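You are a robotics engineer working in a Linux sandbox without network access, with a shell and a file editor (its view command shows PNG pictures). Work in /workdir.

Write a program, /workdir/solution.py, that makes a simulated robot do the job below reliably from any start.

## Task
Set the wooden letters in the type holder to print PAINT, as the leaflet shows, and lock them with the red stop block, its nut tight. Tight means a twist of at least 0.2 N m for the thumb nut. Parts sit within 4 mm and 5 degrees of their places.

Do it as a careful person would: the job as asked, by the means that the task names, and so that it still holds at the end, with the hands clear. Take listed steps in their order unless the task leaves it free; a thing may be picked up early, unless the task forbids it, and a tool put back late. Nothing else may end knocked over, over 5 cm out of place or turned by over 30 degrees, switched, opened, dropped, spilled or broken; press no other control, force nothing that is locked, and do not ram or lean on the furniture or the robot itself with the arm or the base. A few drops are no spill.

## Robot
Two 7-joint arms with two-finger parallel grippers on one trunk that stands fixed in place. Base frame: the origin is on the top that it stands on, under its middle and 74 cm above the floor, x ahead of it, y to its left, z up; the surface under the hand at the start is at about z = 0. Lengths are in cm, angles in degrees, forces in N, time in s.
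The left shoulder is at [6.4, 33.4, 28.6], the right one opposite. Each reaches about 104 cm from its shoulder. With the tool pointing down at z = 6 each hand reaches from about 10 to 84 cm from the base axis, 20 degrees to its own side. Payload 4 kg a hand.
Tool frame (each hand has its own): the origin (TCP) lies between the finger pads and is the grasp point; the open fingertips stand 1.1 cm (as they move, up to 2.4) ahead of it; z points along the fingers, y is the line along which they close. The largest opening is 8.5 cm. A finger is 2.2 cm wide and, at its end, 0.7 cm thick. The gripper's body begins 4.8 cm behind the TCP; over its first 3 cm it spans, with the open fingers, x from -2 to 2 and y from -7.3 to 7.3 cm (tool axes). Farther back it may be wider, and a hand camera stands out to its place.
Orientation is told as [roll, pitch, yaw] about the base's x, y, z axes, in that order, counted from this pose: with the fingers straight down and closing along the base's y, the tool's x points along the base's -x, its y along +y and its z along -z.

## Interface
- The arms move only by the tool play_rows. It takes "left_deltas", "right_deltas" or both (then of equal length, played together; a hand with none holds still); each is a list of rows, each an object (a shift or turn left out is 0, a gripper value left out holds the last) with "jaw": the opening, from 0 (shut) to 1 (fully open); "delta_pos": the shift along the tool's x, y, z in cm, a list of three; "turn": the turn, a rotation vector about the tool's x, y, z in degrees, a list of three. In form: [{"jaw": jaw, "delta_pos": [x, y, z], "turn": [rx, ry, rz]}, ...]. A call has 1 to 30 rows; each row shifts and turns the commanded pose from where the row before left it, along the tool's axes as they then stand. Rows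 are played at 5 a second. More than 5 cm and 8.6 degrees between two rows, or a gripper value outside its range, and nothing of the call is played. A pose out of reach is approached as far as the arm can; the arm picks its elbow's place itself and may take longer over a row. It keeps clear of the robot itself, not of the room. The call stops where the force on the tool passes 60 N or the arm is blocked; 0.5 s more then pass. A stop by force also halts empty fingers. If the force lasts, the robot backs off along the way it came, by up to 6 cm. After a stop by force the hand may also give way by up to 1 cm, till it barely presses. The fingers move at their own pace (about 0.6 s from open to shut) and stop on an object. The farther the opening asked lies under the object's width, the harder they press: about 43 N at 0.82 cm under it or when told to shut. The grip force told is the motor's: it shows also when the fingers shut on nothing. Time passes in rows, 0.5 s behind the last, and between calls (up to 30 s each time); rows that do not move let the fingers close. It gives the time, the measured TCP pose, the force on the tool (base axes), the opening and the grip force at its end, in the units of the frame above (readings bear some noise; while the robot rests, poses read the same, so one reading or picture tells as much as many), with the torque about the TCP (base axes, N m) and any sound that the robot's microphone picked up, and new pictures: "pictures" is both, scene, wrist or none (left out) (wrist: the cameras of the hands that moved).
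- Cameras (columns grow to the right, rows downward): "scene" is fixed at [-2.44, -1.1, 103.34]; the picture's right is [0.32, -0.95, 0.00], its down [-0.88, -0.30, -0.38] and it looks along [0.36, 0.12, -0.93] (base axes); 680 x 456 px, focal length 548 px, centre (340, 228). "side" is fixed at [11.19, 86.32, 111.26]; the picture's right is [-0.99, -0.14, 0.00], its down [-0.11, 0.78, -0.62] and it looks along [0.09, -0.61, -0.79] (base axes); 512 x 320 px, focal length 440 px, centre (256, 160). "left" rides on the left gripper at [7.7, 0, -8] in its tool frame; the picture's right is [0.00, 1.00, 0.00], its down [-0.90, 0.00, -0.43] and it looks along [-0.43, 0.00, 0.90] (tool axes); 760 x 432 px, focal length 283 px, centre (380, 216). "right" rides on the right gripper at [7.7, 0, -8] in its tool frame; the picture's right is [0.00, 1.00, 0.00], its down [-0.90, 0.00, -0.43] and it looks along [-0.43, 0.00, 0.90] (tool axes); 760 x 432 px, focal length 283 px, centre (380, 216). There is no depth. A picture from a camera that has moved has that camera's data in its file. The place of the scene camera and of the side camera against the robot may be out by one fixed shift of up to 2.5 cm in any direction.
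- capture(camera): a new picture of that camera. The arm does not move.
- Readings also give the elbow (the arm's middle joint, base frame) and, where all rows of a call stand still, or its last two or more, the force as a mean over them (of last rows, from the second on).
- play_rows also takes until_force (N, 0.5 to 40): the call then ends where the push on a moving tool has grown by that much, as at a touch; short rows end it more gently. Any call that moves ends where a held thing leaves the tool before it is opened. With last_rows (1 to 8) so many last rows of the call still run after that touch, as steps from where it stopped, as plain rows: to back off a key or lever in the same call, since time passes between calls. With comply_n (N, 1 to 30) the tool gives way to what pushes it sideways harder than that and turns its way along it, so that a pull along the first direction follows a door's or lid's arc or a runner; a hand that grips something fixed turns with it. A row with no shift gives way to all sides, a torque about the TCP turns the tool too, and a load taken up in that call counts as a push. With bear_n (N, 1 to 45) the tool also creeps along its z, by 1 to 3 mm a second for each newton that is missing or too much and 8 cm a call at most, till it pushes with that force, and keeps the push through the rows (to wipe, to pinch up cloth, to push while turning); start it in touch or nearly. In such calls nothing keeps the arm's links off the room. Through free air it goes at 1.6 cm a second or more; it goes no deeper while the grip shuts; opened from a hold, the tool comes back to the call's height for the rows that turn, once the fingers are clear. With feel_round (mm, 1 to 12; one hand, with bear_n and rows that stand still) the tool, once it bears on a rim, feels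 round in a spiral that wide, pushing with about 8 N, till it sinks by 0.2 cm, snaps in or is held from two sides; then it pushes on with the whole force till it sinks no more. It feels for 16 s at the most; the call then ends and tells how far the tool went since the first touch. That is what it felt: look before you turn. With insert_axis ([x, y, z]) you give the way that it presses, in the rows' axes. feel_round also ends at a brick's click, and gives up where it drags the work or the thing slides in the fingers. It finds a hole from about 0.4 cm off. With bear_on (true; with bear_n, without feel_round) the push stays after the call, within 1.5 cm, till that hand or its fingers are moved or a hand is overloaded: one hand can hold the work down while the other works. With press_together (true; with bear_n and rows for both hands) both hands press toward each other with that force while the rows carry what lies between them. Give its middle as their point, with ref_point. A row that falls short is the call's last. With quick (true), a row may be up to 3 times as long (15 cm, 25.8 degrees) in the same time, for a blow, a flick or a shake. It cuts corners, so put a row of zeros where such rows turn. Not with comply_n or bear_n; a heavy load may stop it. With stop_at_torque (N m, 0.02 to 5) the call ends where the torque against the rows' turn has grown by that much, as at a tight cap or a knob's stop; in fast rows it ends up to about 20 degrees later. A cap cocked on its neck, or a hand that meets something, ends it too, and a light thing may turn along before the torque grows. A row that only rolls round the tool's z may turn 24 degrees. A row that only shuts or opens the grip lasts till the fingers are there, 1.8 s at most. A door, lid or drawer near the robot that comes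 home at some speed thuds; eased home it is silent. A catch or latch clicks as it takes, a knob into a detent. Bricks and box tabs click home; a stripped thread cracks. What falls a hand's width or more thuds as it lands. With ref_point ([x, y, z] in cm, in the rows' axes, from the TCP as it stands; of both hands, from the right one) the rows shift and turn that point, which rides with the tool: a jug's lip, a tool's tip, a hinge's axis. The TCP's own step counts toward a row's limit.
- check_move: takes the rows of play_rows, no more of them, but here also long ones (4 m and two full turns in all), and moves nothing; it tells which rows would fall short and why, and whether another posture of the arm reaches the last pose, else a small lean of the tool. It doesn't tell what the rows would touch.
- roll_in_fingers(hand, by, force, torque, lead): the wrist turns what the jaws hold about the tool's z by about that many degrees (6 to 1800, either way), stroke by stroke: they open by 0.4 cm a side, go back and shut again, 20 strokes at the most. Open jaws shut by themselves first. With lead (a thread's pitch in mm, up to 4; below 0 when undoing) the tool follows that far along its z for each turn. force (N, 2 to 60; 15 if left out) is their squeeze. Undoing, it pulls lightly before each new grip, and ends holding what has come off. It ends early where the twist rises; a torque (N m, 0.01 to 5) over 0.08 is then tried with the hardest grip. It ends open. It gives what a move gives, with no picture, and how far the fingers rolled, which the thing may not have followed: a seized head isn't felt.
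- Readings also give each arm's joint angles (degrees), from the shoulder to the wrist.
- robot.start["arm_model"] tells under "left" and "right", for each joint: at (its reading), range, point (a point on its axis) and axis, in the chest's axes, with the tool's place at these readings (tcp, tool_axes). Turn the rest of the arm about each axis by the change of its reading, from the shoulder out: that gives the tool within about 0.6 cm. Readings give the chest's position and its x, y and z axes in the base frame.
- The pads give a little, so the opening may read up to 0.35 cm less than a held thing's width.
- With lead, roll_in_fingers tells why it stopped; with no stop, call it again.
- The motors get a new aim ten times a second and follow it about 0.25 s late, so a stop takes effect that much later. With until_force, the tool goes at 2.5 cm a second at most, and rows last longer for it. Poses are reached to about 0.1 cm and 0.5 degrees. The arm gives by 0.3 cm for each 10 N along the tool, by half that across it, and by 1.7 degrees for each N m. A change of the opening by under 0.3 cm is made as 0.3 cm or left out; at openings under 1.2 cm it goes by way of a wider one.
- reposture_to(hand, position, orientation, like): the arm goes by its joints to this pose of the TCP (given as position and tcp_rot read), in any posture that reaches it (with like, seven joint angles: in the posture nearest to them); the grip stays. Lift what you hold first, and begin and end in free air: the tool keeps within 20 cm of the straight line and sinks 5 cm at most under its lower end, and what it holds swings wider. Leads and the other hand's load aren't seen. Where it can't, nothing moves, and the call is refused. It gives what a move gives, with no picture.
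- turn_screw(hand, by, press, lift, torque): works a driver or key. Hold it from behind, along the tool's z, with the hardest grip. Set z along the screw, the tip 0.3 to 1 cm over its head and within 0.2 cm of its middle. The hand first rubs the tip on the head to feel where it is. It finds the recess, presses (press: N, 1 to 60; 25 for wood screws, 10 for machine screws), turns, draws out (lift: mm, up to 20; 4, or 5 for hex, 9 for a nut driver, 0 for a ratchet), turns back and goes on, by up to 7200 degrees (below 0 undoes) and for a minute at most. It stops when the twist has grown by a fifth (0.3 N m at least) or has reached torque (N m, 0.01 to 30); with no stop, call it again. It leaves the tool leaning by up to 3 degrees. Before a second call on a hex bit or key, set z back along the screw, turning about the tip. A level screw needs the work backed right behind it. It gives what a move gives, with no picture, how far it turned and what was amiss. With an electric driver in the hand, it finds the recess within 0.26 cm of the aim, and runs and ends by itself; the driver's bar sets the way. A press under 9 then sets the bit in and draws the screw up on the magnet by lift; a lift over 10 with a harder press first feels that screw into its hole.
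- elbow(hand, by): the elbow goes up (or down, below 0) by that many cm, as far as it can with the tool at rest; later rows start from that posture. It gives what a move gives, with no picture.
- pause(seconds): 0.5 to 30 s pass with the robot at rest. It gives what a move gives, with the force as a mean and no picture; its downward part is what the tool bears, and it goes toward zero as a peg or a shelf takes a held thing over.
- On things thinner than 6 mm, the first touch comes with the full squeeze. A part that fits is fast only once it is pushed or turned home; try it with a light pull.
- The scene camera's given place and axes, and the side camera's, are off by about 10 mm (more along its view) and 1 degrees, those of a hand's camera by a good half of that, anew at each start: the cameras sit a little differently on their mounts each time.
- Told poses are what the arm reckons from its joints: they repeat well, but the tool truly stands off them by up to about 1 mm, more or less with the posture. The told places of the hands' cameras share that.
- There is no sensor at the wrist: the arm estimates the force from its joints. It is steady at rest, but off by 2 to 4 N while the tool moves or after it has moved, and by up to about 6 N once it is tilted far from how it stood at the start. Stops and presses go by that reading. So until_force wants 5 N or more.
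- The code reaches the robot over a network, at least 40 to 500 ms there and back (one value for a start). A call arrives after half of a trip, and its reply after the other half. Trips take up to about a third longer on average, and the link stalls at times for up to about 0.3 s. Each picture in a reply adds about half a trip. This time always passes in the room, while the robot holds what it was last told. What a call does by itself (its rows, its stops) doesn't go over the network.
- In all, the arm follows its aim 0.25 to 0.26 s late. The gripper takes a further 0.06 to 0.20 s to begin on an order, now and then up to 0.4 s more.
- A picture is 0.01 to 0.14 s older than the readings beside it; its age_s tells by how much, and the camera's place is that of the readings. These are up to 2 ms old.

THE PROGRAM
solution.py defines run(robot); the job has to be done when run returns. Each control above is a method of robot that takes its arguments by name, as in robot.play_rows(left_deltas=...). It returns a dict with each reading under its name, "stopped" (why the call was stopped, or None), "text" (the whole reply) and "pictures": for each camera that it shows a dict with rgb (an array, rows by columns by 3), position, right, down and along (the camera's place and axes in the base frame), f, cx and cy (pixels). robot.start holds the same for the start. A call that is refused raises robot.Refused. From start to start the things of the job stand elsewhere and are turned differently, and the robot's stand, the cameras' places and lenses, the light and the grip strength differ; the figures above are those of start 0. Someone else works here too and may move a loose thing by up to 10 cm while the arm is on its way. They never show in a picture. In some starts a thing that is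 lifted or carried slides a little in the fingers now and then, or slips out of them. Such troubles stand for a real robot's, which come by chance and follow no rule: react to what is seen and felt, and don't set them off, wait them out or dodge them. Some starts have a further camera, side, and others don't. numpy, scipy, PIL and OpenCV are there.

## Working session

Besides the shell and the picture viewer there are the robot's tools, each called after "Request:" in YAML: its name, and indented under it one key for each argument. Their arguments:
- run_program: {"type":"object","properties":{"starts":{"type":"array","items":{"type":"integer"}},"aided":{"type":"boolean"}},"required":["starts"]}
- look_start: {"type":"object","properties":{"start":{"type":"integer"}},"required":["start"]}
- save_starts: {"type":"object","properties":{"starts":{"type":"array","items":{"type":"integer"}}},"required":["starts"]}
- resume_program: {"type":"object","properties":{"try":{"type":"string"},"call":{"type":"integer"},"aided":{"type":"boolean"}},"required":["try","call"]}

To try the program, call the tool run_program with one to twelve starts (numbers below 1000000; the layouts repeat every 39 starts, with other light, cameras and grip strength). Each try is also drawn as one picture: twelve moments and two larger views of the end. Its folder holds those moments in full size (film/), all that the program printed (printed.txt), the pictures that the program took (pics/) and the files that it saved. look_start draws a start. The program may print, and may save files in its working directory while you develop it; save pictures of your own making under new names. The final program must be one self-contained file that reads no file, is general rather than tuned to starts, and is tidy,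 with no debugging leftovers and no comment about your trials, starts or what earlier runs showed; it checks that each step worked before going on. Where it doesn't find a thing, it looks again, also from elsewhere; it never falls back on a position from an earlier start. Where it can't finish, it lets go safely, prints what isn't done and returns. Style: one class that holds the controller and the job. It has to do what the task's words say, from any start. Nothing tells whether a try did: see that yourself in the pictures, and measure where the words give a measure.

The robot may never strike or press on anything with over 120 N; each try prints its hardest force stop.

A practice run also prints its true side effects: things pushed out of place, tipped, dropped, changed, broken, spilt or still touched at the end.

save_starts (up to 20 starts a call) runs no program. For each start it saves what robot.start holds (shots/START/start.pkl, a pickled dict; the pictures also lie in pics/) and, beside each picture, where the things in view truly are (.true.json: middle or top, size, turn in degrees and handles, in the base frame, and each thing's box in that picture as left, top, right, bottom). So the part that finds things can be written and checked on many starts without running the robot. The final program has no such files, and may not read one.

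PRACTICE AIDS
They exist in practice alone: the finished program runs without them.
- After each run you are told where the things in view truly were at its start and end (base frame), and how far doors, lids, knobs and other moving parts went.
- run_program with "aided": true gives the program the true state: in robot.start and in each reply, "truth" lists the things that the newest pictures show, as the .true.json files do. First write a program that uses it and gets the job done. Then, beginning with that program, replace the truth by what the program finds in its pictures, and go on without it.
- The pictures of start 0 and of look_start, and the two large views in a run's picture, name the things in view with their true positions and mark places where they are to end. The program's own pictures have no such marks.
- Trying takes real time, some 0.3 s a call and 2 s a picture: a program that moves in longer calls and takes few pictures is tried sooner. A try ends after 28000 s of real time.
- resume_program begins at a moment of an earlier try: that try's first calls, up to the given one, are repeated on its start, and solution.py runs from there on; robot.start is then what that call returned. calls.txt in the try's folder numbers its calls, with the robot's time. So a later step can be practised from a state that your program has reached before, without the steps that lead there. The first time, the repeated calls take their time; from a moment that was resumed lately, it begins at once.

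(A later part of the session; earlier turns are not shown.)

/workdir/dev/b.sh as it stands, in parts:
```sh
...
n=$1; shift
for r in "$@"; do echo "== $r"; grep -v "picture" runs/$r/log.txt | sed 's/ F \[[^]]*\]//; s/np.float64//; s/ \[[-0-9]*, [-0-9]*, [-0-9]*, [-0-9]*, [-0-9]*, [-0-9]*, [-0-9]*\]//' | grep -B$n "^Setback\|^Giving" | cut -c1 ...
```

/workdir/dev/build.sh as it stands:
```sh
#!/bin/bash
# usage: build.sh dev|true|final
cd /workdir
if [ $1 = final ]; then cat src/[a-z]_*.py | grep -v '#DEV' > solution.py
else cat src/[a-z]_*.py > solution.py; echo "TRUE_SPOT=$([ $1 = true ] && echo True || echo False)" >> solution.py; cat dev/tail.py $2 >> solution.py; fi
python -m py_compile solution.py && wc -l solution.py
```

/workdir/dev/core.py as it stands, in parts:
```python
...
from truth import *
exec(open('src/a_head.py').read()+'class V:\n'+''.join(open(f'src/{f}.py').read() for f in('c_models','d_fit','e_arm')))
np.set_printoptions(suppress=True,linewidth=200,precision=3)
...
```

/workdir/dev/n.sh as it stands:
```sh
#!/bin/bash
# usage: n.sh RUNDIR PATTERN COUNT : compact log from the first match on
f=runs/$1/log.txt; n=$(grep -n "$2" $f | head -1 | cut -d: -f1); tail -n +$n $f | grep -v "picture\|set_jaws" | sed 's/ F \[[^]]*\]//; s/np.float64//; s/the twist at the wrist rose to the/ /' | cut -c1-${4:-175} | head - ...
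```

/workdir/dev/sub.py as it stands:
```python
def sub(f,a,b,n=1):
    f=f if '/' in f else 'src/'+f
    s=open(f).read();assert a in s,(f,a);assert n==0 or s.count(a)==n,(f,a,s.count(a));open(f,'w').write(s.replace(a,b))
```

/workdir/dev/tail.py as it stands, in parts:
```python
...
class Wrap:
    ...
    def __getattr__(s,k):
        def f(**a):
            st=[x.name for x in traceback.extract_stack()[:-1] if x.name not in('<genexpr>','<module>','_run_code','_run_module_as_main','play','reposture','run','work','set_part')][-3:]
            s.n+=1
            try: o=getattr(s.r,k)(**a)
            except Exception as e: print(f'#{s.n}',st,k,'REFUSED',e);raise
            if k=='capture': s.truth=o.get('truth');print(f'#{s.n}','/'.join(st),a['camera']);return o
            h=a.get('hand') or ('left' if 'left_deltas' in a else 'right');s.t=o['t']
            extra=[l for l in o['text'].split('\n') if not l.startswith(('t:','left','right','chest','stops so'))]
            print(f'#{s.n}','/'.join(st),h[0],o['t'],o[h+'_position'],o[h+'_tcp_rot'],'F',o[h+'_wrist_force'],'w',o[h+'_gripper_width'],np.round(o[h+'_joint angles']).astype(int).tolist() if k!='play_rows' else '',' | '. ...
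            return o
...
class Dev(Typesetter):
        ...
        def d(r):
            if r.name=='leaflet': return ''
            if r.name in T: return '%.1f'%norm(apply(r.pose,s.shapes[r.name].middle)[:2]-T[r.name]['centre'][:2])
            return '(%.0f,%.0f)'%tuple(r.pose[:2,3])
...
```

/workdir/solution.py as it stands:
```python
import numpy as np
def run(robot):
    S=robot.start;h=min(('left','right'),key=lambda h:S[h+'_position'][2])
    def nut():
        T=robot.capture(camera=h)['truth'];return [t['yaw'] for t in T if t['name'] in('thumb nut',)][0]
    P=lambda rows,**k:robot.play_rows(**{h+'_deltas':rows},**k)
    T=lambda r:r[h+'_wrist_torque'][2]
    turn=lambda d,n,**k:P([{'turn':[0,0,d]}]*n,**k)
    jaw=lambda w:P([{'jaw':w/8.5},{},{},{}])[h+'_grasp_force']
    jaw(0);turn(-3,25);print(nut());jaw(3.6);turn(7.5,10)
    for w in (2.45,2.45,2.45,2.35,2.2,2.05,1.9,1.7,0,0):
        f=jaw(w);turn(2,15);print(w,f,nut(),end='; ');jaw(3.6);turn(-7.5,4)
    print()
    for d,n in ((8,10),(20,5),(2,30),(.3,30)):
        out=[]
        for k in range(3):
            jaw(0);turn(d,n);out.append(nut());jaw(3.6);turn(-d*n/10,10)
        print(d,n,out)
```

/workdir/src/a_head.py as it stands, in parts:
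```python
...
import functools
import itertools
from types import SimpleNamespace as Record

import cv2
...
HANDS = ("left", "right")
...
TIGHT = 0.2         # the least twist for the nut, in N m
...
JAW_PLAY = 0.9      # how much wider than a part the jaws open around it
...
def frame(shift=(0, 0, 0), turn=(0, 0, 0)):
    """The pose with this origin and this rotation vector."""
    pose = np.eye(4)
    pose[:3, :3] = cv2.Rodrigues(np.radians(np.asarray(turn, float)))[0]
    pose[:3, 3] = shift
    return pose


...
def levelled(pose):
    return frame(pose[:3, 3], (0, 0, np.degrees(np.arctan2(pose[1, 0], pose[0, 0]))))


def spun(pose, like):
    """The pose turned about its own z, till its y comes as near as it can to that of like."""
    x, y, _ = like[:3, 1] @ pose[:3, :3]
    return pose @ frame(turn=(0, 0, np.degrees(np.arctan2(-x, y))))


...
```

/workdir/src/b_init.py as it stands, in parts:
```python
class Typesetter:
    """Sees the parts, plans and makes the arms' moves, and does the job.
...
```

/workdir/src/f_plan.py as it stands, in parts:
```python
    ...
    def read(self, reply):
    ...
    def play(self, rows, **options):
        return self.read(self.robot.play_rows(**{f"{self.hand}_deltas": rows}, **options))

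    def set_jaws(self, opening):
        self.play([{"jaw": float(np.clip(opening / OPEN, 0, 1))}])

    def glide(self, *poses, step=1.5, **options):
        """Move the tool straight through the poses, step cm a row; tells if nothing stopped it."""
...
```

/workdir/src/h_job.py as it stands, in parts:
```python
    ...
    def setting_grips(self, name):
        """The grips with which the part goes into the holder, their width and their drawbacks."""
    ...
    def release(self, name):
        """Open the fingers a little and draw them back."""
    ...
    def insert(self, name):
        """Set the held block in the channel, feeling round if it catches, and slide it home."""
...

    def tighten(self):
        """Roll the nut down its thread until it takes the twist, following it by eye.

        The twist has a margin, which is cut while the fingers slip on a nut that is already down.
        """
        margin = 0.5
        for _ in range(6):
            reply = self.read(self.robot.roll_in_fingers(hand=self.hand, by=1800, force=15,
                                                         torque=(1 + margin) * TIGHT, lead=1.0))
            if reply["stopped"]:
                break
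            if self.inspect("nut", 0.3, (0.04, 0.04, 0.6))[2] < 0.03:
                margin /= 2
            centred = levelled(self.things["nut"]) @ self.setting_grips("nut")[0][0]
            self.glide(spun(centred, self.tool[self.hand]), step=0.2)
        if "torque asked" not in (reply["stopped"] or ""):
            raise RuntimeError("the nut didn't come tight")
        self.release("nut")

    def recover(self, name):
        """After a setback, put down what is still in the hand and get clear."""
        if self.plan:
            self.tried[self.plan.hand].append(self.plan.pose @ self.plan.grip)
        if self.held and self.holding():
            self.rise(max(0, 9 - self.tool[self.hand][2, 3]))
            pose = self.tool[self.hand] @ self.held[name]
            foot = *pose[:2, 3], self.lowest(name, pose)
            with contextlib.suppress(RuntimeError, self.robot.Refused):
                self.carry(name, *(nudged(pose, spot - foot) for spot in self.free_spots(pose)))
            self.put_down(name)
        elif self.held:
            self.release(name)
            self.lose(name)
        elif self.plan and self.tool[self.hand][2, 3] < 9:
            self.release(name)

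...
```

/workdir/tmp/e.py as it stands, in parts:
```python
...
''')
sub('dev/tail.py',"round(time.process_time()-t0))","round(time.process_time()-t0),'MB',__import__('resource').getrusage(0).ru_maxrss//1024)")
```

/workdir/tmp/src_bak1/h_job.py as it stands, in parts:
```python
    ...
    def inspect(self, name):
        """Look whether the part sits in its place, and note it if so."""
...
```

```bash
cd /workdir && python - <<'E'
import sys;sys.path.insert(0,'dev')
from sub import sub
def between(f,a,b,new):
    s=open(f).read();i=s.index(a);j=s.index(b,i) if b else len(s);open(f,'w').write(s[:i]+new+s[j:])
between('src/h_job.py','    def tighten','    def recover','''    def run_down(self):
        """Roll the nut down its thread, following it by eye; gives the twist that it took.

        The twist has a margin, which is cut while the fingers slip on a nut that is already down.
        """
        twist = 1.5 * TIGHT
        for _ in range(6):
            stopped = self.read(self.robot.roll_in_fingers(
                hand=self.hand, by=1800, force=15, torque=twist, lead=1.0))["stopped"]
            if stopped:
                slip = re.search(r"slip, at about ([\\d.]+) N m", stopped)
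                return float(slip[1]) if slip else twist * ("torque asked" in stopped)
            if self.inspect("nut", 0.3, (0.04, 0.04, 0.6))[2] < 0.03:
                twist = (twist + TIGHT) / 2
            centred = levelled(self.things["nut"]) @ self.setting_grips("nut")[0][0]
            self.glide(spun(centred, self.tool[self.hand]), step=0.2)
        return 0.0

    def tighten(self):
        """Run the nut down and wring it, till the noisy reading of the twist leaves no doubt.

        Weak fingers slip short of that, and get the nut as far as they can stroke by stroke.
        """
        if self.run_down() < TIGHT:
            raise RuntimeError("the nut didn't come tight")
        start = self.tool[self.hand] @ frame(turn=(0, 0, -20))
        for _ in range(10):
            self.glide(start)
            self.set_jaws(0)
            stopped = self.play([{"turn": [0, 0, 1.3]}] * 30, stop_at_torque=2.5 * TIGHT)["stopped"]
            self.set_jaws(self.plan.width + JAW_PLAY)
            if stopped:
                break
        self.release("nut")

''')
sub('src/a_head.py','import itertools\n','import itertools\nimport re\n')
sub('dev/tail.py',"o[h+'_gripper_width'],np","o[h+'_gripper_width'],'g%d'%o[h+'_grasp_force'],np")
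E
cat src/[a-z]_*.py > solution.py; cat >> solution.py <<'E'
def run(robot):
    s=Typesetter.__new__(Typesetter);s.robot=robot;s.tool,s.joints,s.opening={}, {}, {};s.read(robot.start);s.held={}
    s.hand=h=min(HANDS,key=lambda h:s.tool[h][2,3]);s.plan=Record(width=2.6);s.run_down=lambda:.3
    sj=s.set_jaws
    def f(w):
        sj(w)
        if w: print([(t['yaw'],*t['centre'][:2]) for t in robot.capture(camera=h)['truth'] if t['name'] in('thumb nut','type holder')],s.tool[h][:3,3].round(2))
    s.set_jaws=f;s.tighten()
E
```

```text
(no output)
```

Request:
resume_program:
  try: "024_start51"
  call: 160
  aided: true

```text
start 51: the program ran to its end; ended at 676 s after 51 calls; force stops 0; side effects: none; picture: runs/031_start51/film.png
truly, at the start (base frame, cm): type holder middle [25.4, -9.1, 1.7], turned -92.0 degrees; letter t block middle [13.7, 9.5, 1.5], turned -119.0 degrees; letter n block middle [2.5, 13.0, 1.2], turned 40.0 degrees; letter i block middle [20.9, 6.4, 1.2], turned -101.0 degrees; letter a block middle [34.7, -15.9, 1.2], turned 129.0 degrees; letter p block middle [27.7, 11.5, 1.8], turned -40.0 degrees; stop block middle [41.7, -41.9, 0.9], turned 4.0 degrees; thumb nut middle [12.6, -19.1, 0.7], turned -1.0 degrees; poster type leaflet middle [49.9, -7.6, 13.3], turned -89.0 degrees; stop block board middle [26.7, -33.3, 0.3], turned -97.0 degrees; letter e block middle [29.4, 23.1, 1.8], turned -93.0 degrees
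truly, at the end (base frame, cm): type holder middle [25.5, -9.1, 1.7], turned -91.0 degrees; letter t block middle [25.7, 0.2, 2.1], turned -91.0 degrees; letter n block middle [25.6, -3.4, 2.1], turned 89.0 degrees; letter i block middle [25.5, -6.0, 2.1], turned -91.0 degrees; letter a block middle [25.5, -8.7, 2.1], turned -91.0 degrees; letter p block middle [25.4, -12.3, 2.1], turned -91.0 degrees; stop block middle [25.3, -16.9, 1.8], turned -91.0 degrees; thumb nut middle [25.3, -17.9, 3.4], turned 56.0 degrees; stop block board middle [26.7, -33.3, 0.3], turned -97.0 degrees; poster type leaflet middle [49.9, -7.6, 13.3], turned -89.0 degrees; letter l block middle [20.5, 18.9, 1.8], turned -92.0 degrees; letter board middle [25.0, 21.5, 0.3], turned -90.0 degrees; letter e block middle [29.4, 23.1, 1.8], turned -93.0 degrees
[(-91.0, 25.5, -9.1), (63.0, 25.3, -17.9)] [ 25.26 -17.97   5.7 ]
[(-91.0, 25.5, -9.1), (62.0, 25.3, -17.9)] [ 25.33 -17.98   5.77]
[(-91.0, 25.5, -9.1), (61.0, 25.3, -17.9)] [ 25.34 -17.93   5.76]
[(-91.0, 25.5, -9.1), (60.0, 25.3, -17.9)] [ 25.34 -18.06   5.8 ]
[(-91.0, 25.5, -9.1), (59.0, 25.3, -17.9)] [ 25.27 -17.93   5.66]
[(-91.0, 25.5, -9.1), (59.0, 25.3, -17.9)] [ 25.37 -17.95   5.71]
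[(-91.0, 25.5, -9.1), (58.0, 25.3, -17.9)] [ 25.27 -18.03   5.73]
[(-91.0, 25.5, -9.1), (57.0, 25.3, -17.9)] [ 25.29 -17.93   5.78]
[(-91.0, 25.5, -9.1), (57.0, 25.3, -17.9)] [ 25.35 -18.     5.65]
[(-91.0, 25.5, -9.1), (56.0, 25.3, -17.9)] [ 25.24 -17.98   5.75]
```

```bash
cd /workdir
dev/build.sh dev
```

```text
1563 solution.py
```

Request:
run_program:
  starts: [52,1005,56,57,58,59]
  aided: true

```text
start 52: the program ran to its end; ended at 595 s after 193 calls; force stops 0; side effects: none; picture: runs/032_start52/film.png
truly, at the start (base frame, cm): type holder middle [23.7, 2.5, 1.7], turned -68.0 degrees; letter t block middle [39.5, 30.4, 1.2], turned 76.0 degrees; letter n block middle [17.6, 39.9, 1.8], turned 23.0 degrees; letter i block middle [8.9, 19.0, 1.2], turned -123.0 degrees; letter a block middle [20.4, 18.7, 1.6], turned 96.0 degrees; letter p block middle [32.7, 20.2, 1.8], turned 167.0 degrees; stop block middle [34.6, -25.9, 0.9], turned 107.0 degrees; thumb nut middle [34.9, -34.1, 0.7], turned -117.0 degrees; poster type leaflet middle [49.8, 2.8, 13.3], turned -90.0 degrees; letter e block middle [28.8, 33.0, 1.8], turned -92.0 degrees; letter board middle [24.4, 31.3, 0.3], turned -89.0 degrees; stop block board middle [22.6, -20.8, 0.3], turned -98.0 degrees; letter l block middle [20.0, 28.6, 1.8], turned -91.0 degrees
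truly, at the end (base frame, cm): type holder middle [23.7, 2.4, 1.7], turned -68.0 degrees; letter t block middle [20.2, 11.1, 2.1], turned -68.0 degrees; letter n block middle [21.6, 7.8, 2.1], turned 112.0 degrees; letter i block middle [22.5, 5.3, 2.1], turned -68.0 degrees; letter a block middle [23.5, 2.8, 2.1], turned -68.0 degrees; letter p block middle [24.8, -0.6, 2.1], turned -68.0 degrees; stop block middle [26.6, -4.8, 1.8], turned -68.0 degrees; thumb nut middle [26.9, -5.7, 3.4], turned -10.0 degrees; letter e block middle [28.8, 33.0, 1.8], turned -92.0 degrees; letter board middle [24.4, 31.3, 0.3], turned -89.0 degrees; purple painting shirt middle [27.0, 74.1, 0.6], its own corners (two of the hem, then the upper outer ends) [[10.3, 51.0, 0.8], [43.6, 51.0, 0.3], [52.1, 85.5, 0.3], [1.8, 85.5, 0.8]], the middle of its top edge [27.0, 94.4, 0.6], 100% lying open; orange painting shirt middle [23.0, 74.1, 0.2], its own corners (two of the hem, then the upper outer ends) [[6.3, 51.0, 0.2], [39.6, 51.0, 0.2], [48.2, 85.6, 0.2], [-2.3, 85.6, 0.3]], the middle of its top edge [23.0, 94.4, 0.2], 100% lying open; letter l block middle [20.0, 28.6, 1.8], turned -91.0 degrees; pink rag middle [15.9, -69.7, 1.8], its own corners [[15.6, -73.3, 0.1], [20.3, -61.7, 0.3], [18.6, -64.4, 2.5], [9.4, -80.8, 0.1]], 29% lying open
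N is no longer where it was | PAINT is set and locked. cpu 126 MB 222

start 1005: the program ran to its end; ended at 547 s after 173 calls; force stops 0; side effects: none; picture: runs/032_start1005/film.png
truly, at the start (base frame, cm): type holder middle [35.0, -16.5, 1.7], turned -90.0 degrees; letter t block middle [18.9, 2.2, 1.2], turned -100.0 degrees; letter n block middle [42.6, 20.8, 1.8], turned -33.0 degrees; letter i block middle [43.5, -4.0, 1.2], turned -85.0 degrees; letter a block middle [43.9, -23.7, 1.2], turned 64.0 degrees; letter p block middle [36.0, 1.6, 1.8], turned -162.0 degrees; stop block middle [23.0, -22.8, 0.9], turned 45.0 degrees; thumb nut middle [51.0, -47.3, 0.7], turned 71.0 degrees; letter e block middle [39.4, 13.1, 1.8], turned -93.0 degrees; stop block board middle [33.1, -44.3, 0.3], turned -85.0 degrees; letter board middle [35.0, 11.5, 0.3], turned -90.0 degrees; letter l block middle [30.5, 8.9, 1.8], turned -92.0 degrees; poster type leaflet middle [59.7, -16.1, 13.3], turned -90.0 degrees
truly, at the end (base frame, cm): type holder middle [35.0, -16.5, 1.7], turned -90.0 degrees; letter t block middle [35.0, -7.2, 2.1], turned -90.0 degrees; letter n block middle [35.0, -10.7, 2.1], turned -90.0 degrees; letter i block middle [35.0, -13.3, 2.1], turned -90.0 degrees; letter a block middle [35.0, -16.1, 2.1], turned -90.0 degrees; letter p block middle [34.9, -19.7, 2.1], turned -90.0 degrees; stop block middle [34.9, -24.3, 1.8], turned -90.0 degrees; thumb nut middle [35.0, -25.3, 3.4], turned 76.0 degrees; purple painting shirt middle [37.0, 54.1, 0.6], its own corners (two of the hem, then the upper outer ends) [[20.3, 31.0, 0.8], [53.6, 31.0, 0.3], [62.1, 65.5, 0.3], [11.8, 65.5, 0.8]], the middle of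 its top edge [37.0, 74.4, 0.6], 100% lying open; orange painting shirt middle [33.0, 54.1, 0.2], its own corners (two of the hem, then the upper outer ends) [[16.3, 31.0, 0.2], [49.7, 31.0, 0.2], [58.2, 65.6, 0.2], [7.7, 65.6, 0.3]], the middle of its top edge [33.0, 74.4, 0.2], 100% lying open; stop block board middle [33.1, -44.3, 0.3], turned -85.0 degrees
PAINT is set and locked. cpu 87 MB 219

start 56: the program ran to its end; ended at 513 s after 168 calls; force stops 0; side effects: none; picture: runs/032_start56/film.png
truly, at the start (base frame, cm): type holder middle [36.4, -0.3, 1.7], turned -86.0 degrees; letter t block middle [38.1, 43.2, 1.2], turned -95.0 degrees; letter n block middle [46.0, 39.9, 1.2], turned 46.0 degrees; letter i block middle [43.9, 18.5, 1.8], turned 171.0 degrees; letter a block middle [56.2, 28.4, 1.2], turned -128.0 degrees; letter p block middle [21.9, 11.7, 1.2], turned -11.0 degrees; stop block middle [25.3, 0.6, 0.9], turned 55.0 degrees; thumb nut middle [45.4, -15.8, 0.7], turned 86.0 degrees; poster type leaflet middle [59.5, -0.8, 13.3], turned -94.0 degrees; purple painting shirt middle [37.0, 69.1, 0.6], its own corners (two of the hem, then the upper outer ends) [[20.3, 46.0, 0.8], [53.6, 46.0, 0.3], [62.1, 80.5, 0.3], [11.8, 80.5, 0.8]], the middle of its top edge [37.0, 89.4, 0.6], 100% lying open; letter e block middle [39.4, 28.1, 1.8], turned -93.0 degrees; orange painting shirt middle [33.0, 69.1, 0.2], its own corners (two of the hem, then the upper outer ends) [[16.3, 46.0, 0.2], [49.6, 46.0, 0.2], [58.2, 80.6, 0.2], [7.7, 80.6, 0.3]], the middle of its top edge [33.0, 89.4, 0.2], 100% lying open; stop block board middle [33.4, -29.2, 0.3], turned -109.0 degrees; letter board middle [35.0, 26.5, 0.3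], turned -90.0 degrees; letter l block middle [30.5, 23.9, 1.8], turned -92.0 degrees
truly, at the end (base frame, cm): type holder middle [36.4, -0.2, 1.7], turned -86.0 degrees; letter t block middle [35.8, 9.1, 2.1], turned -87.0 degrees; letter n block middle [36.1, 5.5, 2.1], turned -87.0 degrees; letter i block middle [36.2, 2.9, 2.1], turned 93.0 degrees; letter a block middle [36.4, 0.2, 2.1], turned -87.0 degrees; letter p block middle [36.6, -3.4, 2.1], turned -87.0 degrees; stop block middle [36.9, -8.0, 1.8], turned -87.0 degrees; thumb nut middle [37.0, -9.0, 3.4], turned 99.0 degrees; purple painting shirt middle [37.0, 69.1, 0.6], its own corners (two of the hem, then the upper outer ends) [[20.3, 46.0, 0.8], [53.6, 46.0, 0.3], [62.1, 80.5, 0.3], [11.8, 80.5, 0.8]], the middle of its top edge [37.0, 89.4, 0.6], 100% lying open; letter e block middle [39.4, 28.1, 1.8], turned -93.0 degrees; stop block board middle [33.4, -29.2, 0.3], turned -109.0 degrees; orange painting shirt middle [33.0, 69.1, 0.2], its own corners (two of the hem, then the upper outer ends) [[16.3, 46.0, 0.2], [49.6, 46.0, 0.2], [58.2, 80.6, 0.2], [7.7, 80.6, 0.3]], the middle of its top edge [33.0, 89.4, 0.2], 100% lying open; pink rag middle [25.9, -74.7, 1.8], its own corners [[25.6, -78.3, 0.1], [30.3, -66.7, 0.3], [28.6, -69.4, 2.5], [19.4, -85.8, 0.1]], 29% lying open; letter board middle [35.0, 26.5, 0.3], turned -90.0 degrees; letter l block middle [30.5, 23.9, 1.8], turned -92.0 degrees
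PAINT is set and locked. cpu 82 MB 224

start 57: the program ran to its end; ended at 551 s after 171 calls; force stops 0; side effects: none; picture: runs/032_start57/film.png
truly, at the start (base frame, cm): type holder middle [35.0, -6.5, 1.7], turned -90.0 degrees; letter t block middle [40.3, 16.4, 1.8], turned 106.0 degrees; letter n block middle [13.9, 11.9, 1.2], turned -134.0 degrees; letter i block middle [58.6, 25.9, 1.2], turned 14.0 degrees; letter a block middle [20.1, 0.1, 1.2], turned -126.0 degrees; letter p block middle [42.8, 0.2, 1.2], turned -14.0 degrees; stop block middle [23.4, -11.1, 0.9], turned -137.0 degrees; thumb nut middle [42.3, -12.2, 0.7], turned 152.0 degrees; poster type leaflet middle [58.0, -6.2, 13.3], turned -90.0 degrees; letter l block middle [30.5, 18.9, 1.8], turned -92.0 degrees; letter e block middle [39.4, 23.1, 1.8], turned -93.0 degrees; letter board middle [35.0, 21.5, 0.3], turned -90.0 degrees; stop block board middle [33.2, -32.2, 0.3], turned -106.0 degrees
truly, at the end (base frame, cm): type holder middle [35.1, -6.5, 1.7], turned -90.0 degrees; letter t block middle [35.0, 2.8, 2.1], turned -90.0 degrees; letter n block middle [35.1, -0.7, 2.1], turned -90.0 degrees; letter i block middle [35.0, -3.3, 2.1], turned 90.0 degrees; letter a block middle [35.0, -6.1, 2.1], turned -90.0 degrees; letter p block middle [35.1, -9.7, 2.1], turned -90.0 degrees; stop block middle [35.1, -14.3, 1.8], turned -90.0 degrees; thumb nut middle [35.1, -15.3, 3.4], turned 171.0 degrees; purple painting shirt middle [37.0, 64.1, 0.6], its own corners (two of the hem, then the upper outer ends) [[20.3, 41.0, 0.8], [53.6, 41.0, 0.3], [62.1, 75.5, 0.3], [11.8, 75.5, 0.8]], the middle of its top edge [37.0, 84.4, 0.6], 100% lying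 open; orange painting shirt middle [33.0, 64.1, 0.2], its own corners (two of the hem, then the upper outer ends) [[16.3, 41.0, 0.2], [49.6, 41.0, 0.2], [58.2, 75.6, 0.2], [7.7, 75.6, 0.3]], the middle of its top edge [33.0, 84.4, 0.2], 100% lying open; stop block board middle [33.2, -32.2, 0.3], turned -106.0 degrees; letter e block middle [39.4, 23.1, 1.8], turned -93.0 degrees; pink rag middle [25.9, -79.7, 1.8], its own corners [[25.6, -83.3, 0.1], [30.3, -71.7, 0.3], [28.6, -74.4, 2.5], [19.4, -90.8, 0.1]], 29% lying open; letter board middle [35.0, 21.5, 0.3], turned -90.0 degrees
PAINT is set and locked. cpu 91 MB 220

start 58: the program ran to its end; ended at 593 s after 186 calls; force stops 0; side effects: none; picture: runs/032_start58/film.png
truly, at the start (base frame, cm): type holder middle [35.0, -6.5, 1.7], turned -90.0 degrees; letter t block middle [44.8, 0.9, 1.2], turned -134.0 degrees; letter n block middle [23.8, 20.7, 1.5], turned 134.0 degrees; letter i block middle [33.2, 36.4, 1.5], turned 31.0 degrees; letter a block middle [27.7, 13.1, 1.8], turned 33.0 degrees; letter p block middle [43.2, -10.0, 1.2], turned -164.0 degrees; stop block middle [23.8, -17.2, 0.9], turned 27.0 degrees; thumb nut middle [38.3, -29.8, 1.3], turned -61.0 degrees; poster type leaflet middle [60.0, -7.7, 13.3], turned -92.0 degrees; letter e block middle [39.7, 24.5, 1.8], turned -93.0 degrees; letter l block middle [30.8, 20.3, 1.8], turned -92.0 degrees; letter board middle [35.3, 22.9, 0.3], turned -90.0 degrees; stop block board middle [34.4, -32.0, 0.3], turned -104.0 degrees
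truly, at the end (base frame, cm): type holder middle [35.0, -6.6, 1.7], turned -90.0 degrees; letter t block middle [35.0, 2.7, 2.1], turned -90.0 degrees; letter n block middle [35.0, -0.8, 2.1], turned 90.0 degrees; letter i block middle [34.9, -3.4, 2.1], turned -90.0 degrees; letter a block middle [35.0, -6.2, 2.1], turned -90.0 degrees; letter p block middle [34.9, -9.8, 2.1], turned -90.0 degrees; stop block middle [34.9, -14.4, 1.8], turned -90.0 degrees; thumb nut middle [34.9, -15.4, 3.4], turned 11.0 degrees; purple painting shirt middle [37.0, 64.1, 0.6], its own corners (two of the hem, then the upper outer ends) [[20.3, 41.0, 0.8], [53.6, 41.0, 0.3], [62.1, 75.5, 0.3], [11.8, 75.5, 0.8]], the middle of its top edge [37.0, 84.4, 0.6], 100% lying open; orange painting shirt middle [33.0, 64.1, 0.2], its own corners (two of the hem, then the upper outer ends) [[16.3, 41.0, 0.2], [49.6, 41.0, 0.2], [58.2, 75.6, 0.2], [7.7, 75.6, 0.3]], the middle of its top edge [33.0, 84.4, 0.2], 100% lying open; stop block board middle [34.4, -32.0, 0.3], turned -104.0 degrees; letter e block middle [39.7, 24.5, 1.8], turned -93.0 degrees; letter board middle [35.3, 22.9, 0.3], turned -90.0 degrees; pink rag middle [25.9, -79.7, 1.8], its own corners [[25.6, -83.3, 0.1], [30.3, -71.7, 0.3], [28.6, -74.4, 2.5], [19.4, -90.8, 0.1]], 29% lying open; letter l block middle [30.8, 20.3, 1.8], turned -92.0 degrees
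N is no longer where it was | PAINT is set and locked. cpu 87 MB 221

start 59: the program ran to its end; ended at 692 s after 240 calls; force stops 0; side effects: none; picture: runs/032_start59/film.png
truly, at the start (base frame, cm): type holder middle [23.7, -3.5, 1.7], turned -89.0 degrees; letter t block middle [20.6, 30.0, 1.8], turned -76.0 degrees; letter n block middle [29.0, 37.6, 1.6], turned -5.0 degrees; letter i block middle [21.0, 14.2, 1.8], turned -98.0 degrees; letter a block middle [34.2, -7.8, 1.2], turned -127.0 degrees; letter p block middle [16.2, 41.6, 1.2], turned -34.0 degrees; stop block middle [8.1, -9.9, 0.9], turned 115.0 degrees; thumb nut middle [16.1, 1.2, 0.7], turned 2.0 degrees; poster type leaflet middle [50.3, -2.6, 13.3], turned -92.0 degrees; letter e block middle [28.7, 26.3, 1.8], turned -88.0 degrees; stop block board middle [23.5, -26.8, 0.3], turned -111.0 degrees; letter board middle [24.4, 24.4, 0.3], turned -85.0 degrees; letter l block middle [20.2, 21.4, 1.8], turned -87.0 degrees
truly, at the end (base frame, cm): type holder middle [23.7, -3.5, 1.7], turned -89.0 degrees; letter t block middle [23.6, 5.8, 2.1], turned -89.0 degrees; letter n block middle [23.6, 2.2, 2.1], turned -89.0 degrees; letter i block middle [23.6, -0.4, 2.1], turned -89.0 degrees; letter a block middle [23.7, -3.1, 2.1], turned -89.0 degrees; letter p block middle [23.7, -6.7, 2.1], turned -89.0 degrees; stop block middle [23.8, -11.3, 1.8], turned -89.0 degrees; thumb nut middle [23.8, -12.3, 3.4], turned -12.0 degrees; purple painting shirt middle [27.0, 69.1, 0.6], its own corners (two of the hem, then the upper outer ends) [[10.3, 46.0, 0.8], [43.6, 46.0, 0.3], [52.1, 80.5, 0.3], [1.8, 80.5, 0.8]], the middle of its top edge [27.0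, 89.4, 0.6], 100% lying open; orange painting shirt middle [23.0, 69.1, 0.2], its own corners (two of the hem, then the upper outer ends) [[6.3, 46.0, 0.2], [39.6, 46.0, 0.2], [48.2, 80.6, 0.2], [-2.3, 80.6, 0.3]], the middle of its top edge [23.0, 89.4, 0.2], 100% lying open; letter e block middle [28.7, 26.3, 1.8], turned -88.0 degrees; stop block board middle [23.5, -26.8, 0.3], turned -111.0 degrees; letter board middle [24.4, 24.4, 0.3], turned -85.0 degrees; pink rag middle [15.9, -74.7, 1.8], its own corners [[15.6, -78.3, 0.1], [20.3, -66.7, 0.3], [18.6, -69.4, 2.5], [9.4, -85.8, 0.1]], 29% lying open
PAINT is set and locked. cpu 163 MB 230
```

```bash
cd /workdir; for d in runs/032_*; do echo "$d grip $(grep 'tighten/set_jaws' $d/log.txt | head -1 | grep -o ' g[0-9]*') strokes $(grep -c ' tighten [lr] ' $d/log.txt) $(grep ' tighten [lr] ' $d/log.txt | tail -1 | grep -o 'stopped.*' | cut -c1-70) refused $(grep -c REFUSED $d/log.txt)"; done; cat runs/03[2]_*/log.txt runs/02[34]_*/log.txt | grep -o " g\?[0-9.]* \(\[[-0-9, ]*\]\)\? [a-z].*" | sed 's/^ g\?[0-9.]* \(\[[-0-9, ]*\]\)\? //; s/[-0-9.]\+/N/g' | cut -c1-110 | sort | uniq -c | sort -rn | grep -v "^ *[0-9]* s \|missed" | head -20; dev/n.sh 032_start59 "plan stop" 60 140 | grep "plan\|close\|put_down/glide"
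```

```text
runs/032_start1005 grip  g39 strokes 2 stopped in row 25 (right hand): the torque grew by the amount asked; t refused 0
runs/032_start52 grip  g40 strokes 1 stopped in row 5 (right hand): the torque grew by the amount asked; th refused 0
runs/032_start56 grip  g32 strokes 2 stopped in row 16 (left hand): the torque grew by the amount asked; th refused 0
runs/032_start57 grip  g40 strokes 1 stopped in row 18 (left hand): the torque grew by the amount asked; th refused 0
runs/032_start58 grip  g28 strokes 2 stopped in row 19 (right hand): the torque grew by the amount asked; t refused 0
runs/032_start59 grip  g34 strokes 2 stopped in row 3 (left hand): the torque grew by the amount asked; the refused 0
     38 fingers rolled: N | strokes: N
     25 stopped in row N (left hand): touch
     17 fingers rolled: N | strokes: N | stopped: the twist at the wrist rose to the torque asked for
     11 stopped in row N (right hand): touch
      8 the left tool went since the first touch: [N, N, N]
      4 stopped in row N (right hand): the held thing left the tool; the commanded pose is now the measured one
      3 stopped in row N (right hand): the torque grew by the amount asked; the commanded pose is now the measured one
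      3 stopped in row N (left hand): the torque grew by the amount asked; the commanded pose is now the measured one
      3 stopped (left hand): the held thing left the tool; the commanded pose is now the measured one
      2 the left tool went since the first touch: [N, N, N] | stopped in row N (left hand): it sank and bears again, o
      2 stopped (right hand): the held thing left the tool; the commanded pose is now the measured one
      1 the right tool went since the first touch: [N, N, N] | stopped in row N (right hand): it sank and bears again,
      1 stopped in row N (left hand): the held thing left the tool; the commanded pose is now the measured one
      1 fingers rolled: N | strokes: N | stopped: it turns too hard, or the strokes slip, at about N N m
  plan stop 0.5 s ('left', 754, (4.800000000000001), False)
  plan stop 0.5 s ('left', 411, (4.800000000000001), False)
  close stop 0.97 [ 8.16 -9.91 -0.02] 0.0 [ 0.07 -0.01 -0.08] [ 0.7 -1.   0.3]
  plan nut 2.2 s ('left', 461, (2.6), False)
  plan nut 1.6 s ('left', 371, (2.6), False)
  close nut 0.95 [16.25  1.08  0.  ] 0.0 [ 0.02 -0.   -0.02] [ 0.8 -0.5  0. ]
```

View /workdir/runs/032_start59/film.png

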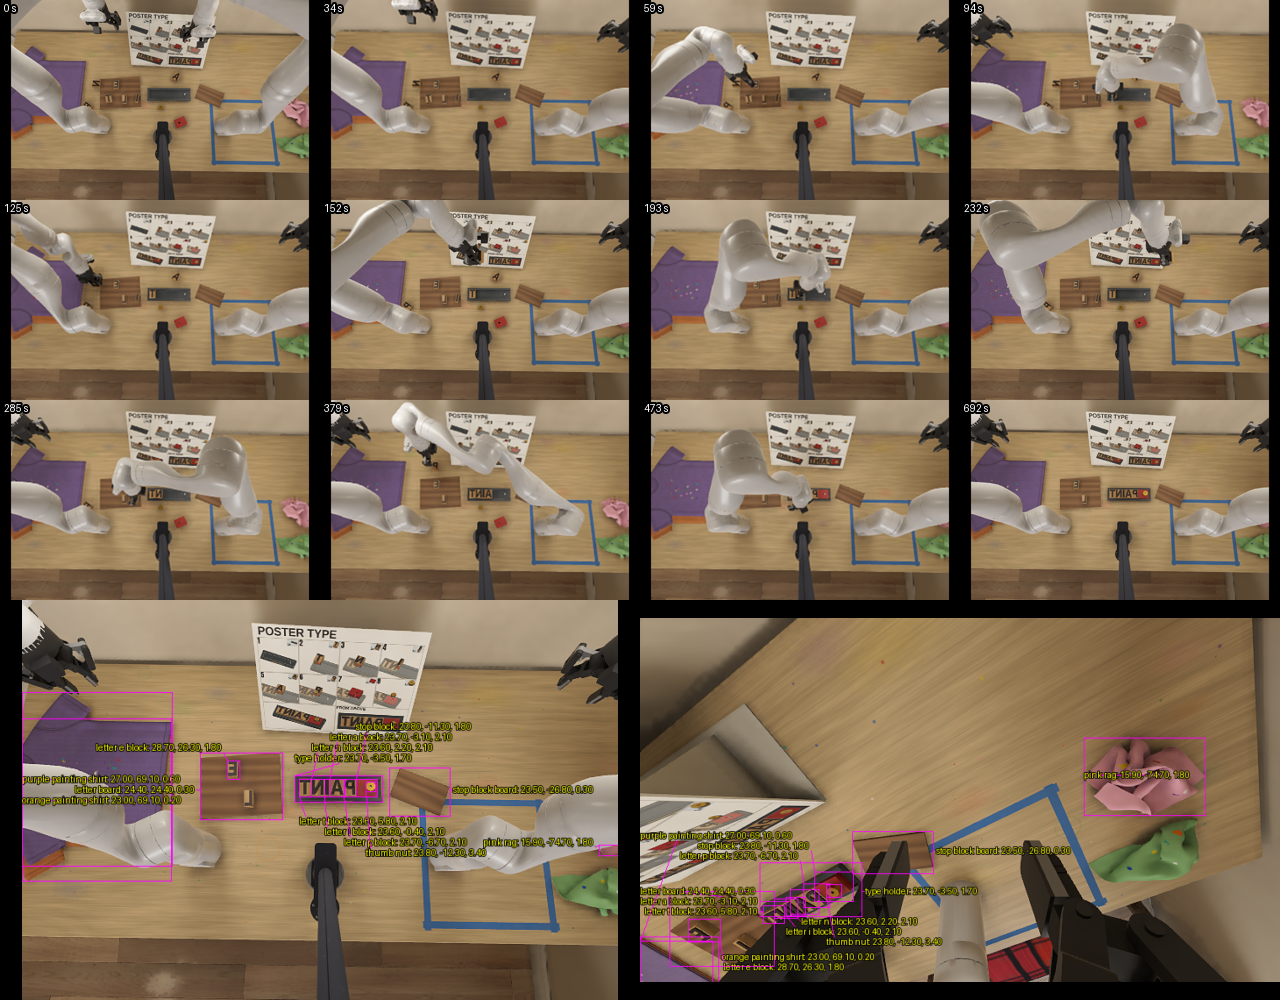

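```bash
cd /workdir && for d in runs/02[1-4]_* runs/032_*; do echo -n "${d:5} $(grep -c 'find/look_at/picture' $d/log.txt); "; done; echo; grep -v "set_jaws\|glide" runs/032_start59/log.txt | sed 's/ F \[[^]]*\]//; s/np.float64//; s/ \[[-0-9]*, [-0-9]*, [-0-9]*, [-0-9]*, [-0-9]*, [-0-9]*, [-0-9]*\]//' | grep "spot\|plan\|close" | cut -c1-140 | head -60
```

```text
021_start21 1; 021_start27 8; 021_start28 2; 021_start31 1; 021_start36 6; 021_start38 1; 022_start39 ; 022_start40 ; 022_start41 2; 022_start42 ; 022_start43 2; 022_start44 8; 022_start60 0; 022_start61 2; 022_start63 3; 022_start64 ; 023_start103 8; 023_start45 2; 023_start46 3; 023_start47 9; 023_start48 1; 023_start49 0; 024_start50 5; 024_start51 1; 024_start52 1; 024_start53 2; 024_start54 4; 024_start55 20; 032_start1005 2; 032_start52 1; 032_start56 0; 032_start57 1; 032_start58 1; 032_start59 14; 
  spot None 3.7 s leaflet: holder:1.3 stop:1.6 T:2.1 E:2.2/t6 A:2.0 nut:1.7 missed ['N', 'I', 'P', 'L']
  spot None 2.1 s leaflet: A:0.0 missed ['holder', 'T', 'N', 'I', 'P', 'stop', 'nut', 'E', 'L']
  spot None 3.0 s leaflet: missed ['holder', 'T', 'N', 'I', 'A', 'P', 'stop', 'nut', 'E', 'L']
  spot None 2.1 s leaflet: holder:1.4 stop:1.8 L:32.7 I:3.2 nut:1.9 missed ['T', 'N', 'A', 'P', 'E']
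  spot None 3.6 s leaflet: A:0.0 missed ['holder', 'T', 'N', 'I', 'P', 'stop', 'nut', 'E', 'L']
  spot None 3.4 s leaflet: A:0.1 missed ['holder', 'T', 'N', 'I', 'P', 'stop', 'nut', 'E', 'L']
  spot holder 1.8 s leaflet: holder:0.1 stop:0.1 A:0.1 E:0.4 I:0.2 nut:0.0 missed ['T', 'N', 'P', 'L']
  spot None 4.2 s leaflet: holder:1.3 stop:1.6 T:2.1 nut:1.7 missed ['N', 'I', 'A', 'P', 'E']
  spot None 2.7 s leaflet: holder:0.1 stop:0.1 A:0.1 I:0.2 L:0.1 nut:0.2 missed ['T', 'N', 'P', 'E']
  spot T 2.7 s N:0.1/t7 P:0.1 E:0.0 L:0.1 I:0.2 T:0.2 nut:0.1 missed ['holder', 'A', 'stop', 'leaflet']
  plan T 1.0 s ('right', 801, (4.8), False)
  spot T 2.6 s E:0.1 I:0.1 L:0.1 N:0.1/t9 T:0.1 nut:0.3 missed ['holder', 'A', 'P', 'stop', 'leaflet']
  plan T 0.4 s ('right', 426, (4.8), False)
  close T 0.82 [20.55 30.12  0.59] 0.0 [-0.04 -0.    0.11] [0.4 0.2 0.2]
  plan N 0.8 s ('left', 838, (4.8), False)
  spot N 2.3 s I:0.3 L:0.2 N:0.0/t7 E:0.1 missed ['holder', 'A', 'P', 'stop', 'nut']
  plan N 0.6 s ('left', 592, (4.8), False)
  close N 0.78 [28.99 37.36  0.44] 9.0 [-0.01 -0.07  0.03] [-1.8 -0.8  1. ]
  spot holder 2.0 s leaflet: stop:0.1 A:0.1 I:0.2 missed ['holder', 'N', 'P', 'nut', 'L', 'E']
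  spot None 3.2 s leaflet: stop:1.6 nut:1.7 missed ['holder', 'N', 'I', 'A', 'P', 'L', 'E']
  spot holder 3.3 s leaflet: stop:0.1 A:0.1 E:0.3 nut:0.2 missed ['holder', 'N', 'I', 'P', 'L']
  spot None 3.3 s leaflet: holder:1.3 stop:1.6 I:15.8/t7 nut:1.7 missed ['N', 'A', 'P', 'L', 'E']
  spot holder 2.3 s stop:0.1 L:0.0 A:0.1 I:0.2 missed ['holder', 'N', 'P', 'nut', 'E', 'leaflet']
  spot None 3.6 s leaflet: stop:1.6 I:15.8/t7 missed ['holder', 'N', 'A', 'P', 'nut', 'L', 'E']
  spot holder 1.9 s stop:0.2 L:(23,6) missed ['holder', 'N', 'I', 'A', 'P', 'nut', 'leaflet']
  spot None 3.6 s leaflet: holder:1.3 stop:1.6 E:(31,27)/t5 I:1.9 A:2.0 nut:1.7 missed ['N', 'P']
  spot holder 1.9 s leaflet: A:0.0 nut:0.1 missed ['holder', 'N', 'I', 'P', 'stop']
  spot None 2.8 s leaflet: stop:1.6 missed ['holder', 'N', 'I', 'A', 'P', 'nut']
  spot holder 3.7 s leaflet: holder:0.1 stop:0.2 A:0.1 P:0.2 I:0.1 nut:0.1 missed ['N', 'E', 'L']
  spot holder 2.7 s leaflet: stop:0.1 A:0.1 I:0.2 missed ['holder', 'N', 'P', 'nut', 'L', 'E']
  spot None 3.5 s leaflet: stop:1.6 E:2.2 nut:1.7 missed ['holder', 'N', 'I', 'A', 'P', 'L']
  spot holder 3.0 s leaflet: stop:0.2 A:0.1 E:0.1 nut:0.2 missed ['holder', 'N', 'I', 'P', 'L']
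  spot None 3.7 s leaflet: holder:1.3 stop:1.6 E:2.2/t5 I:2.0 A:2.0 nut:1.7 missed ['N', 'P', 'L']
  spot holder 2.2 s stop:0.1 L:0.1 A:0.0 I:0.1 missed ['holder', 'N', 'P', 'nut', 'E', 'leaflet']
  spot None 3.3 s leaflet: stop:1.6 L:12.0 missed ['holder', 'N', 'I', 'A', 'P', 'nut', 'E']
  spot holder 2.3 s stop:0.2 missed ['holder', 'N', 'I', 'A', 'P', 'nut', 'leaflet']
  spot None 2.9 s leaflet: holder:1.3 stop:1.6 E:(31,27)/t6 I:1.9 A:2.0 nut:1.7 missed ['N', 'P']
  spot holder 2.0 s leaflet: A:0.0 nut:0.2 missed ['holder', 'N', 'I', 'P', 'stop']
  spot None 3.2 s leaflet: stop:1.6 missed ['holder', 'N', 'I', 'A', 'P', 'nut']
  spot holder 3.1 s leaflet: holder:0.1 stop:0.2 A:0.1 I:0.1 P:0.2 nut:0.2 missed ['N', 'E', 'L']
  plan I 0.6 s ('right', 706, (4.8), False)
  spot I 2.7 s holder:0.2 stop:0.3 L:0.1 I:0.1 nut:0.3 missed ['A', 'P', 'E', 'leaflet']
  plan I 0.7 s ('right', 359, (4.8), False)
  close I 0.7 [20.93 14.33  0.69] 0.0 [-0.14 -0.03  0.4 ] [-0.7  0.5 -0.2]
  plan A 0.4 s ('right', 461, (4.8), False)
  spot A 2.4 s leaflet: holder:0.2 A:0.2 nut:0.1 missed ['P', 'stop', 'L', 'E']
  plan A 0.4 s ('right', 356, (4.8), False)
  close A 0.95 [34.12 -7.67  0.  ] 0.0 [ 0.06  0.   -0.01] [ 0.1 -0.2 -0.2]
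  plan P 5.1 s ('right', 693, (4.8), [40.0, 28.0, 0.0])
  spot P 1.1 s P:0.1 missed ['holder', 'stop', 'nut', 'E', 'L']
  plan P 4.3 s ('right', 530, (4.8), [40.0, 28.0, 0.0])
  close P 0.91 [16.11 41.55 -0.  ] 0.0 [-0.02 -0.04 -0.04] [-0.9  0.   0.3]
  plan P 0.6 s ('right', 590, (4.8), False)
  spot P 2.7 s E:0.2 L:0.2 P:0.2 missed ['holder', 'stop', 'nut', 'leaflet']
  plan P 0.5 s ('right', 477, (4.8), False)
  close P 0.86 [39.95 28.04 -0.  ] 0.0 [ 0.01  0.   -0.01] [0.  0.2 0.1]
  plan stop 0.5 s ('left', 754, (4.800000000000001), False)
  spot stop 1.7 s holder:0.0 stop:0.1 nut:0.1 missed ['L', 'leaflet', 'E']
  plan stop 0.5 s ('left', 411, (4.800000000000001), False)
  close stop 0.97 [ 8.16 -9.91 -0.02] 0.0 [ 0.07 -0.01 -0.08] [ 0.7 -1.   0.3]grep: runs/022_start39/log.txt: No such file or directory
grep: runs/022_start40/log.txt: No such file or directory
grep: runs/022_start42/log.txt: No such file or directory
grep: runs/022_start64/log.txt: No such file or directory
```

```bash
cd /workdir && grep -n -B3 "holder 0\.[0-7]" runs/032_start59/log.txt | grep "picture\|holder 0" | cut -c1-100; cat runs/024_*/log.txt runs/032_*/log.txt | grep "^  holder" | awk '{print $2}' | sort -n | head -20 | tr '\n' ' '; grep "find/look_at/picture" runs/032_start59/log.txt | head -8 | tr '\n' ' '; grep "spot [A-Za-z]* \|Setback\|close" runs/024_start55/log.txt | grep -v "spot None" | cut -c1-130 | head -50
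```

```text
78-#52 lower/aim/picture left
80:  holder 0.71 [-0.01  0.    0.04] [ 0. -0.  0.]
115-#74 lower/aim/picture left
117:  holder 0.7 [-0.   -0.05 -0.01] [ 0. -0. -0.]
0.7 0.71 0.76 0.76 0.76 0.76 0.77 0.77 0.77 0.78 0.78 0.78 0.79 0.79 0.79 0.8 0.8 0.8 0.81 0.81 #6 find/look_at/picture right #14 find/look_at/picture left #55 find/look_at/picture left #58 find/look_at/picture left #61 find/look_at/picture left #64 find/look_at/picture left #67 find/look_at/picture left #70 find/look_at/picture left   spot holder 1.5 s stop:0.2/t7 missed ['holder', 'T', 'N', 'I', 'A', 'P', 'nut', 'leaflet', 'L', 'E']
  spot holder 2.3 s stop:0.2/t8 missed ['holder', 'T', 'N', 'I', 'A', 'P', 'nut', 'leaflet', 'E', 'L']
  spot holder 2.0 s stop:0.2/t8 missed ['holder', 'T', 'N', 'I', 'A', 'P', 'nut', 'leaflet', 'E', 'L']
  spot holder 2.3 s A:0.2 T:0.6 missed ['holder', 'N', 'I', 'P', 'stop', 'nut', 'E', 'L', 'leaflet']
  spot holder 2.5 s T:0.1 missed ['holder', 'N', 'I', 'A', 'P', 'stop', 'nut', 'leaflet', 'E', 'L']
  spot holder 2.2 s T:0.2 missed ['holder', 'N', 'I', 'A', 'P', 'stop', 'nut', 'L', 'E', 'leaflet']
  spot holder 1.7 s stop:0.2/t8 missed ['holder', 'T', 'N', 'I', 'A', 'P', 'nut', 'E', 'L']
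  spot holder 2.6 s stop:0.3/t8 missed ['holder', 'T', 'N', 'I', 'A', 'P', 'nut', 'leaflet', 'E', 'L']
  spot holder 2.0 s T:0.4 A:0.1 missed ['holder', 'N', 'I', 'P', 'stop', 'nut', 'L', 'E']
  spot holder 2.0 s  missed ['holder', 'T', 'N', 'I', 'A', 'P', 'stop', 'nut', 'leaflet', 'E', 'L']
  spot holder 1.9 s  missed ['holder', 'T', 'N', 'I', 'A', 'P', 'stop', 'nut', 'E', 'L']
  spot holder 1.1 s  missed ['holder', 'T', 'N', 'I', 'A', 'P', 'stop', 'nut', 'E', 'L']
  spot holder 1.4 s  missed ['holder', 'T', 'N', 'I', 'A', 'P', 'stop', 'nut', 'E', 'leaflet', 'L']
  spot holder 2.3 s A:0.1 E:0.1 I:0.1 N:0.0 P:0.1 T:0.1 L:0.2 missed ['holder', 'stop', 'nut', 'leaflet']
  spot holder 1.7 s  missed ['holder', 'T', 'N', 'I', 'A', 'P', 'stop', 'nut', 'leaflet', 'E', 'L']
  spot holder 2.3 s P:0.1 E:0.3 I:0.1 N:0.1 A:0.2 missed ['holder', 'T', 'stop', 'nut', 'leaflet', 'L']
  spot holder 2.5 s N:0.1 T:0.1 P:0.1 missed ['holder', 'I', 'A', 'stop', 'nut', 'leaflet', 'E', 'L']
  spot holder 1.4 s leaflet: holder:0.1 A:0.1 P:0.1 L:0.4 missed ['T', 'N', 'I', 'stop', 'nut', 'E']
  spot T 2.3 s T:0.0 L:0.1 I:0.3 E:0.1 missed ['holder', 'N', 'A', 'P', 'stop', 'nut', 'leaflet']
  close T 0.95 [38.71 21.79  0.63] 0.0 [0.02 0.05 0.  ] [ 1.  -1.1 -0.1]
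  spot N 2.0 s N:0.1 P:0.0 L:0.1 missed ['holder', 'I', 'A', 'stop', 'nut', 'E']
  close N 0.76 [23.26 42.81 -0.  ] 0.0 [-0.01  0.02 -0.  ] [ 0.  -0.1 -0.1]
  spot I 3.2 s A:0.1 E:0.0 L:0.0 I:0.1 missed ['holder', 'P', 'stop', 'nut', 'leaflet']
  close I 0.84 [36.74 33.96  0.64] 0.0 [ 0.06 -0.01  0.26] [-0.2  0.2 -0.1]
  spot A 2.6 s A:0.0 P:0.1 E:0.3 missed ['holder', 'stop', 'nut', 'L', 'leaflet']
  close A 0.87 [21.83  9.74 -0.  ] 0.0 [ 0.01 -0.01 -0.02] [ 0.4 -0.   0.1]
Setback: stopped (left hand): the held thing left the tool; the commanded pose is now the measured one
  spot A 2.3 s holder:0.1 stop:0.1/t9 E:0.3 A:0.1 P:0.1 L:0.2 nut:0.5 missed ['leaflet']
  spot A 2.8 s holder:0.1 A:0.1 P:0.1 L:0.3 missed ['stop', 'nut', 'E', 'leaflet']
  close A 0.07 [25.4   6.02  0.18] 3.3 [ 0.02 -0.02  0.04] [-0.5 -0.7 -0.1]
Setback: the A is no longer where it was
  spot A 2.4 s holder:0.1 P:0.1 L:0.3 A:0.1 missed ['stop', 'nut', 'E', 'leaflet']
  spot A 2.0 s P:0.1 L:0.2 A:0.1 missed ['holder', 'stop', 'nut', 'E', 'leaflet']
  close A 0.9 [16.83  9.75  0.  ] 0.0 [ 0.02 -0.02 -0.03] [-0.5  0.2 -0. ]
  spot P 1.9 s P:0.1 missed ['holder', 'stop', 'nut', 'L', 'E']
  close P 0.94 [16.53 23.84  0.  ] 0.0 [ 0.07 -0.04 -0.1 ] [-0.7 -2.6  0.4]
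  spot stop 2.0 s stop:0.1/t7 nut:0.4 missed ['holder', 'leaflet', 'E', 'L']
  close stop 0.95 [ 33.89 -18.16   0.43] 9.5 [ 0.04 -0.05  0.05] [-2.1  0.   0.5]
Setback: the stop isn't properly in the fingers
  spot stop 2.1 s stop:0.1 nut:0.3 missed ['holder', 'leaflet', 'E', 'L']
  spot stop 2.3 s stop:0.1 nut:0.3 missed ['holder', 'leaflet', 'E', 'L']
  close stop 0.95 [ 33.07 -22.44   0.62] 0.0 [-0.06  0.05 -0.01] [ 0.8  1.2 -0.1]
  spot nut 1.8 s holder:0.1 nut:0.1 missed ['leaflet']
  close nut 0.91 [ 26.92 -21.55   0.62] 0.0 [-0.03  0.11  0.23] [ 1.6  0.1 -0. ]
Setback: the nut didn't come tight
  spot nut 2.6 s leaflet: holder:0.0 nut:0.2 missed ['L', 'E']
  close nut 0.89 [ 32.07 -10.04   2.86] 0.0 [-0.05 -0.01 -0.16] [-0.3 -1.  -0. ]
```

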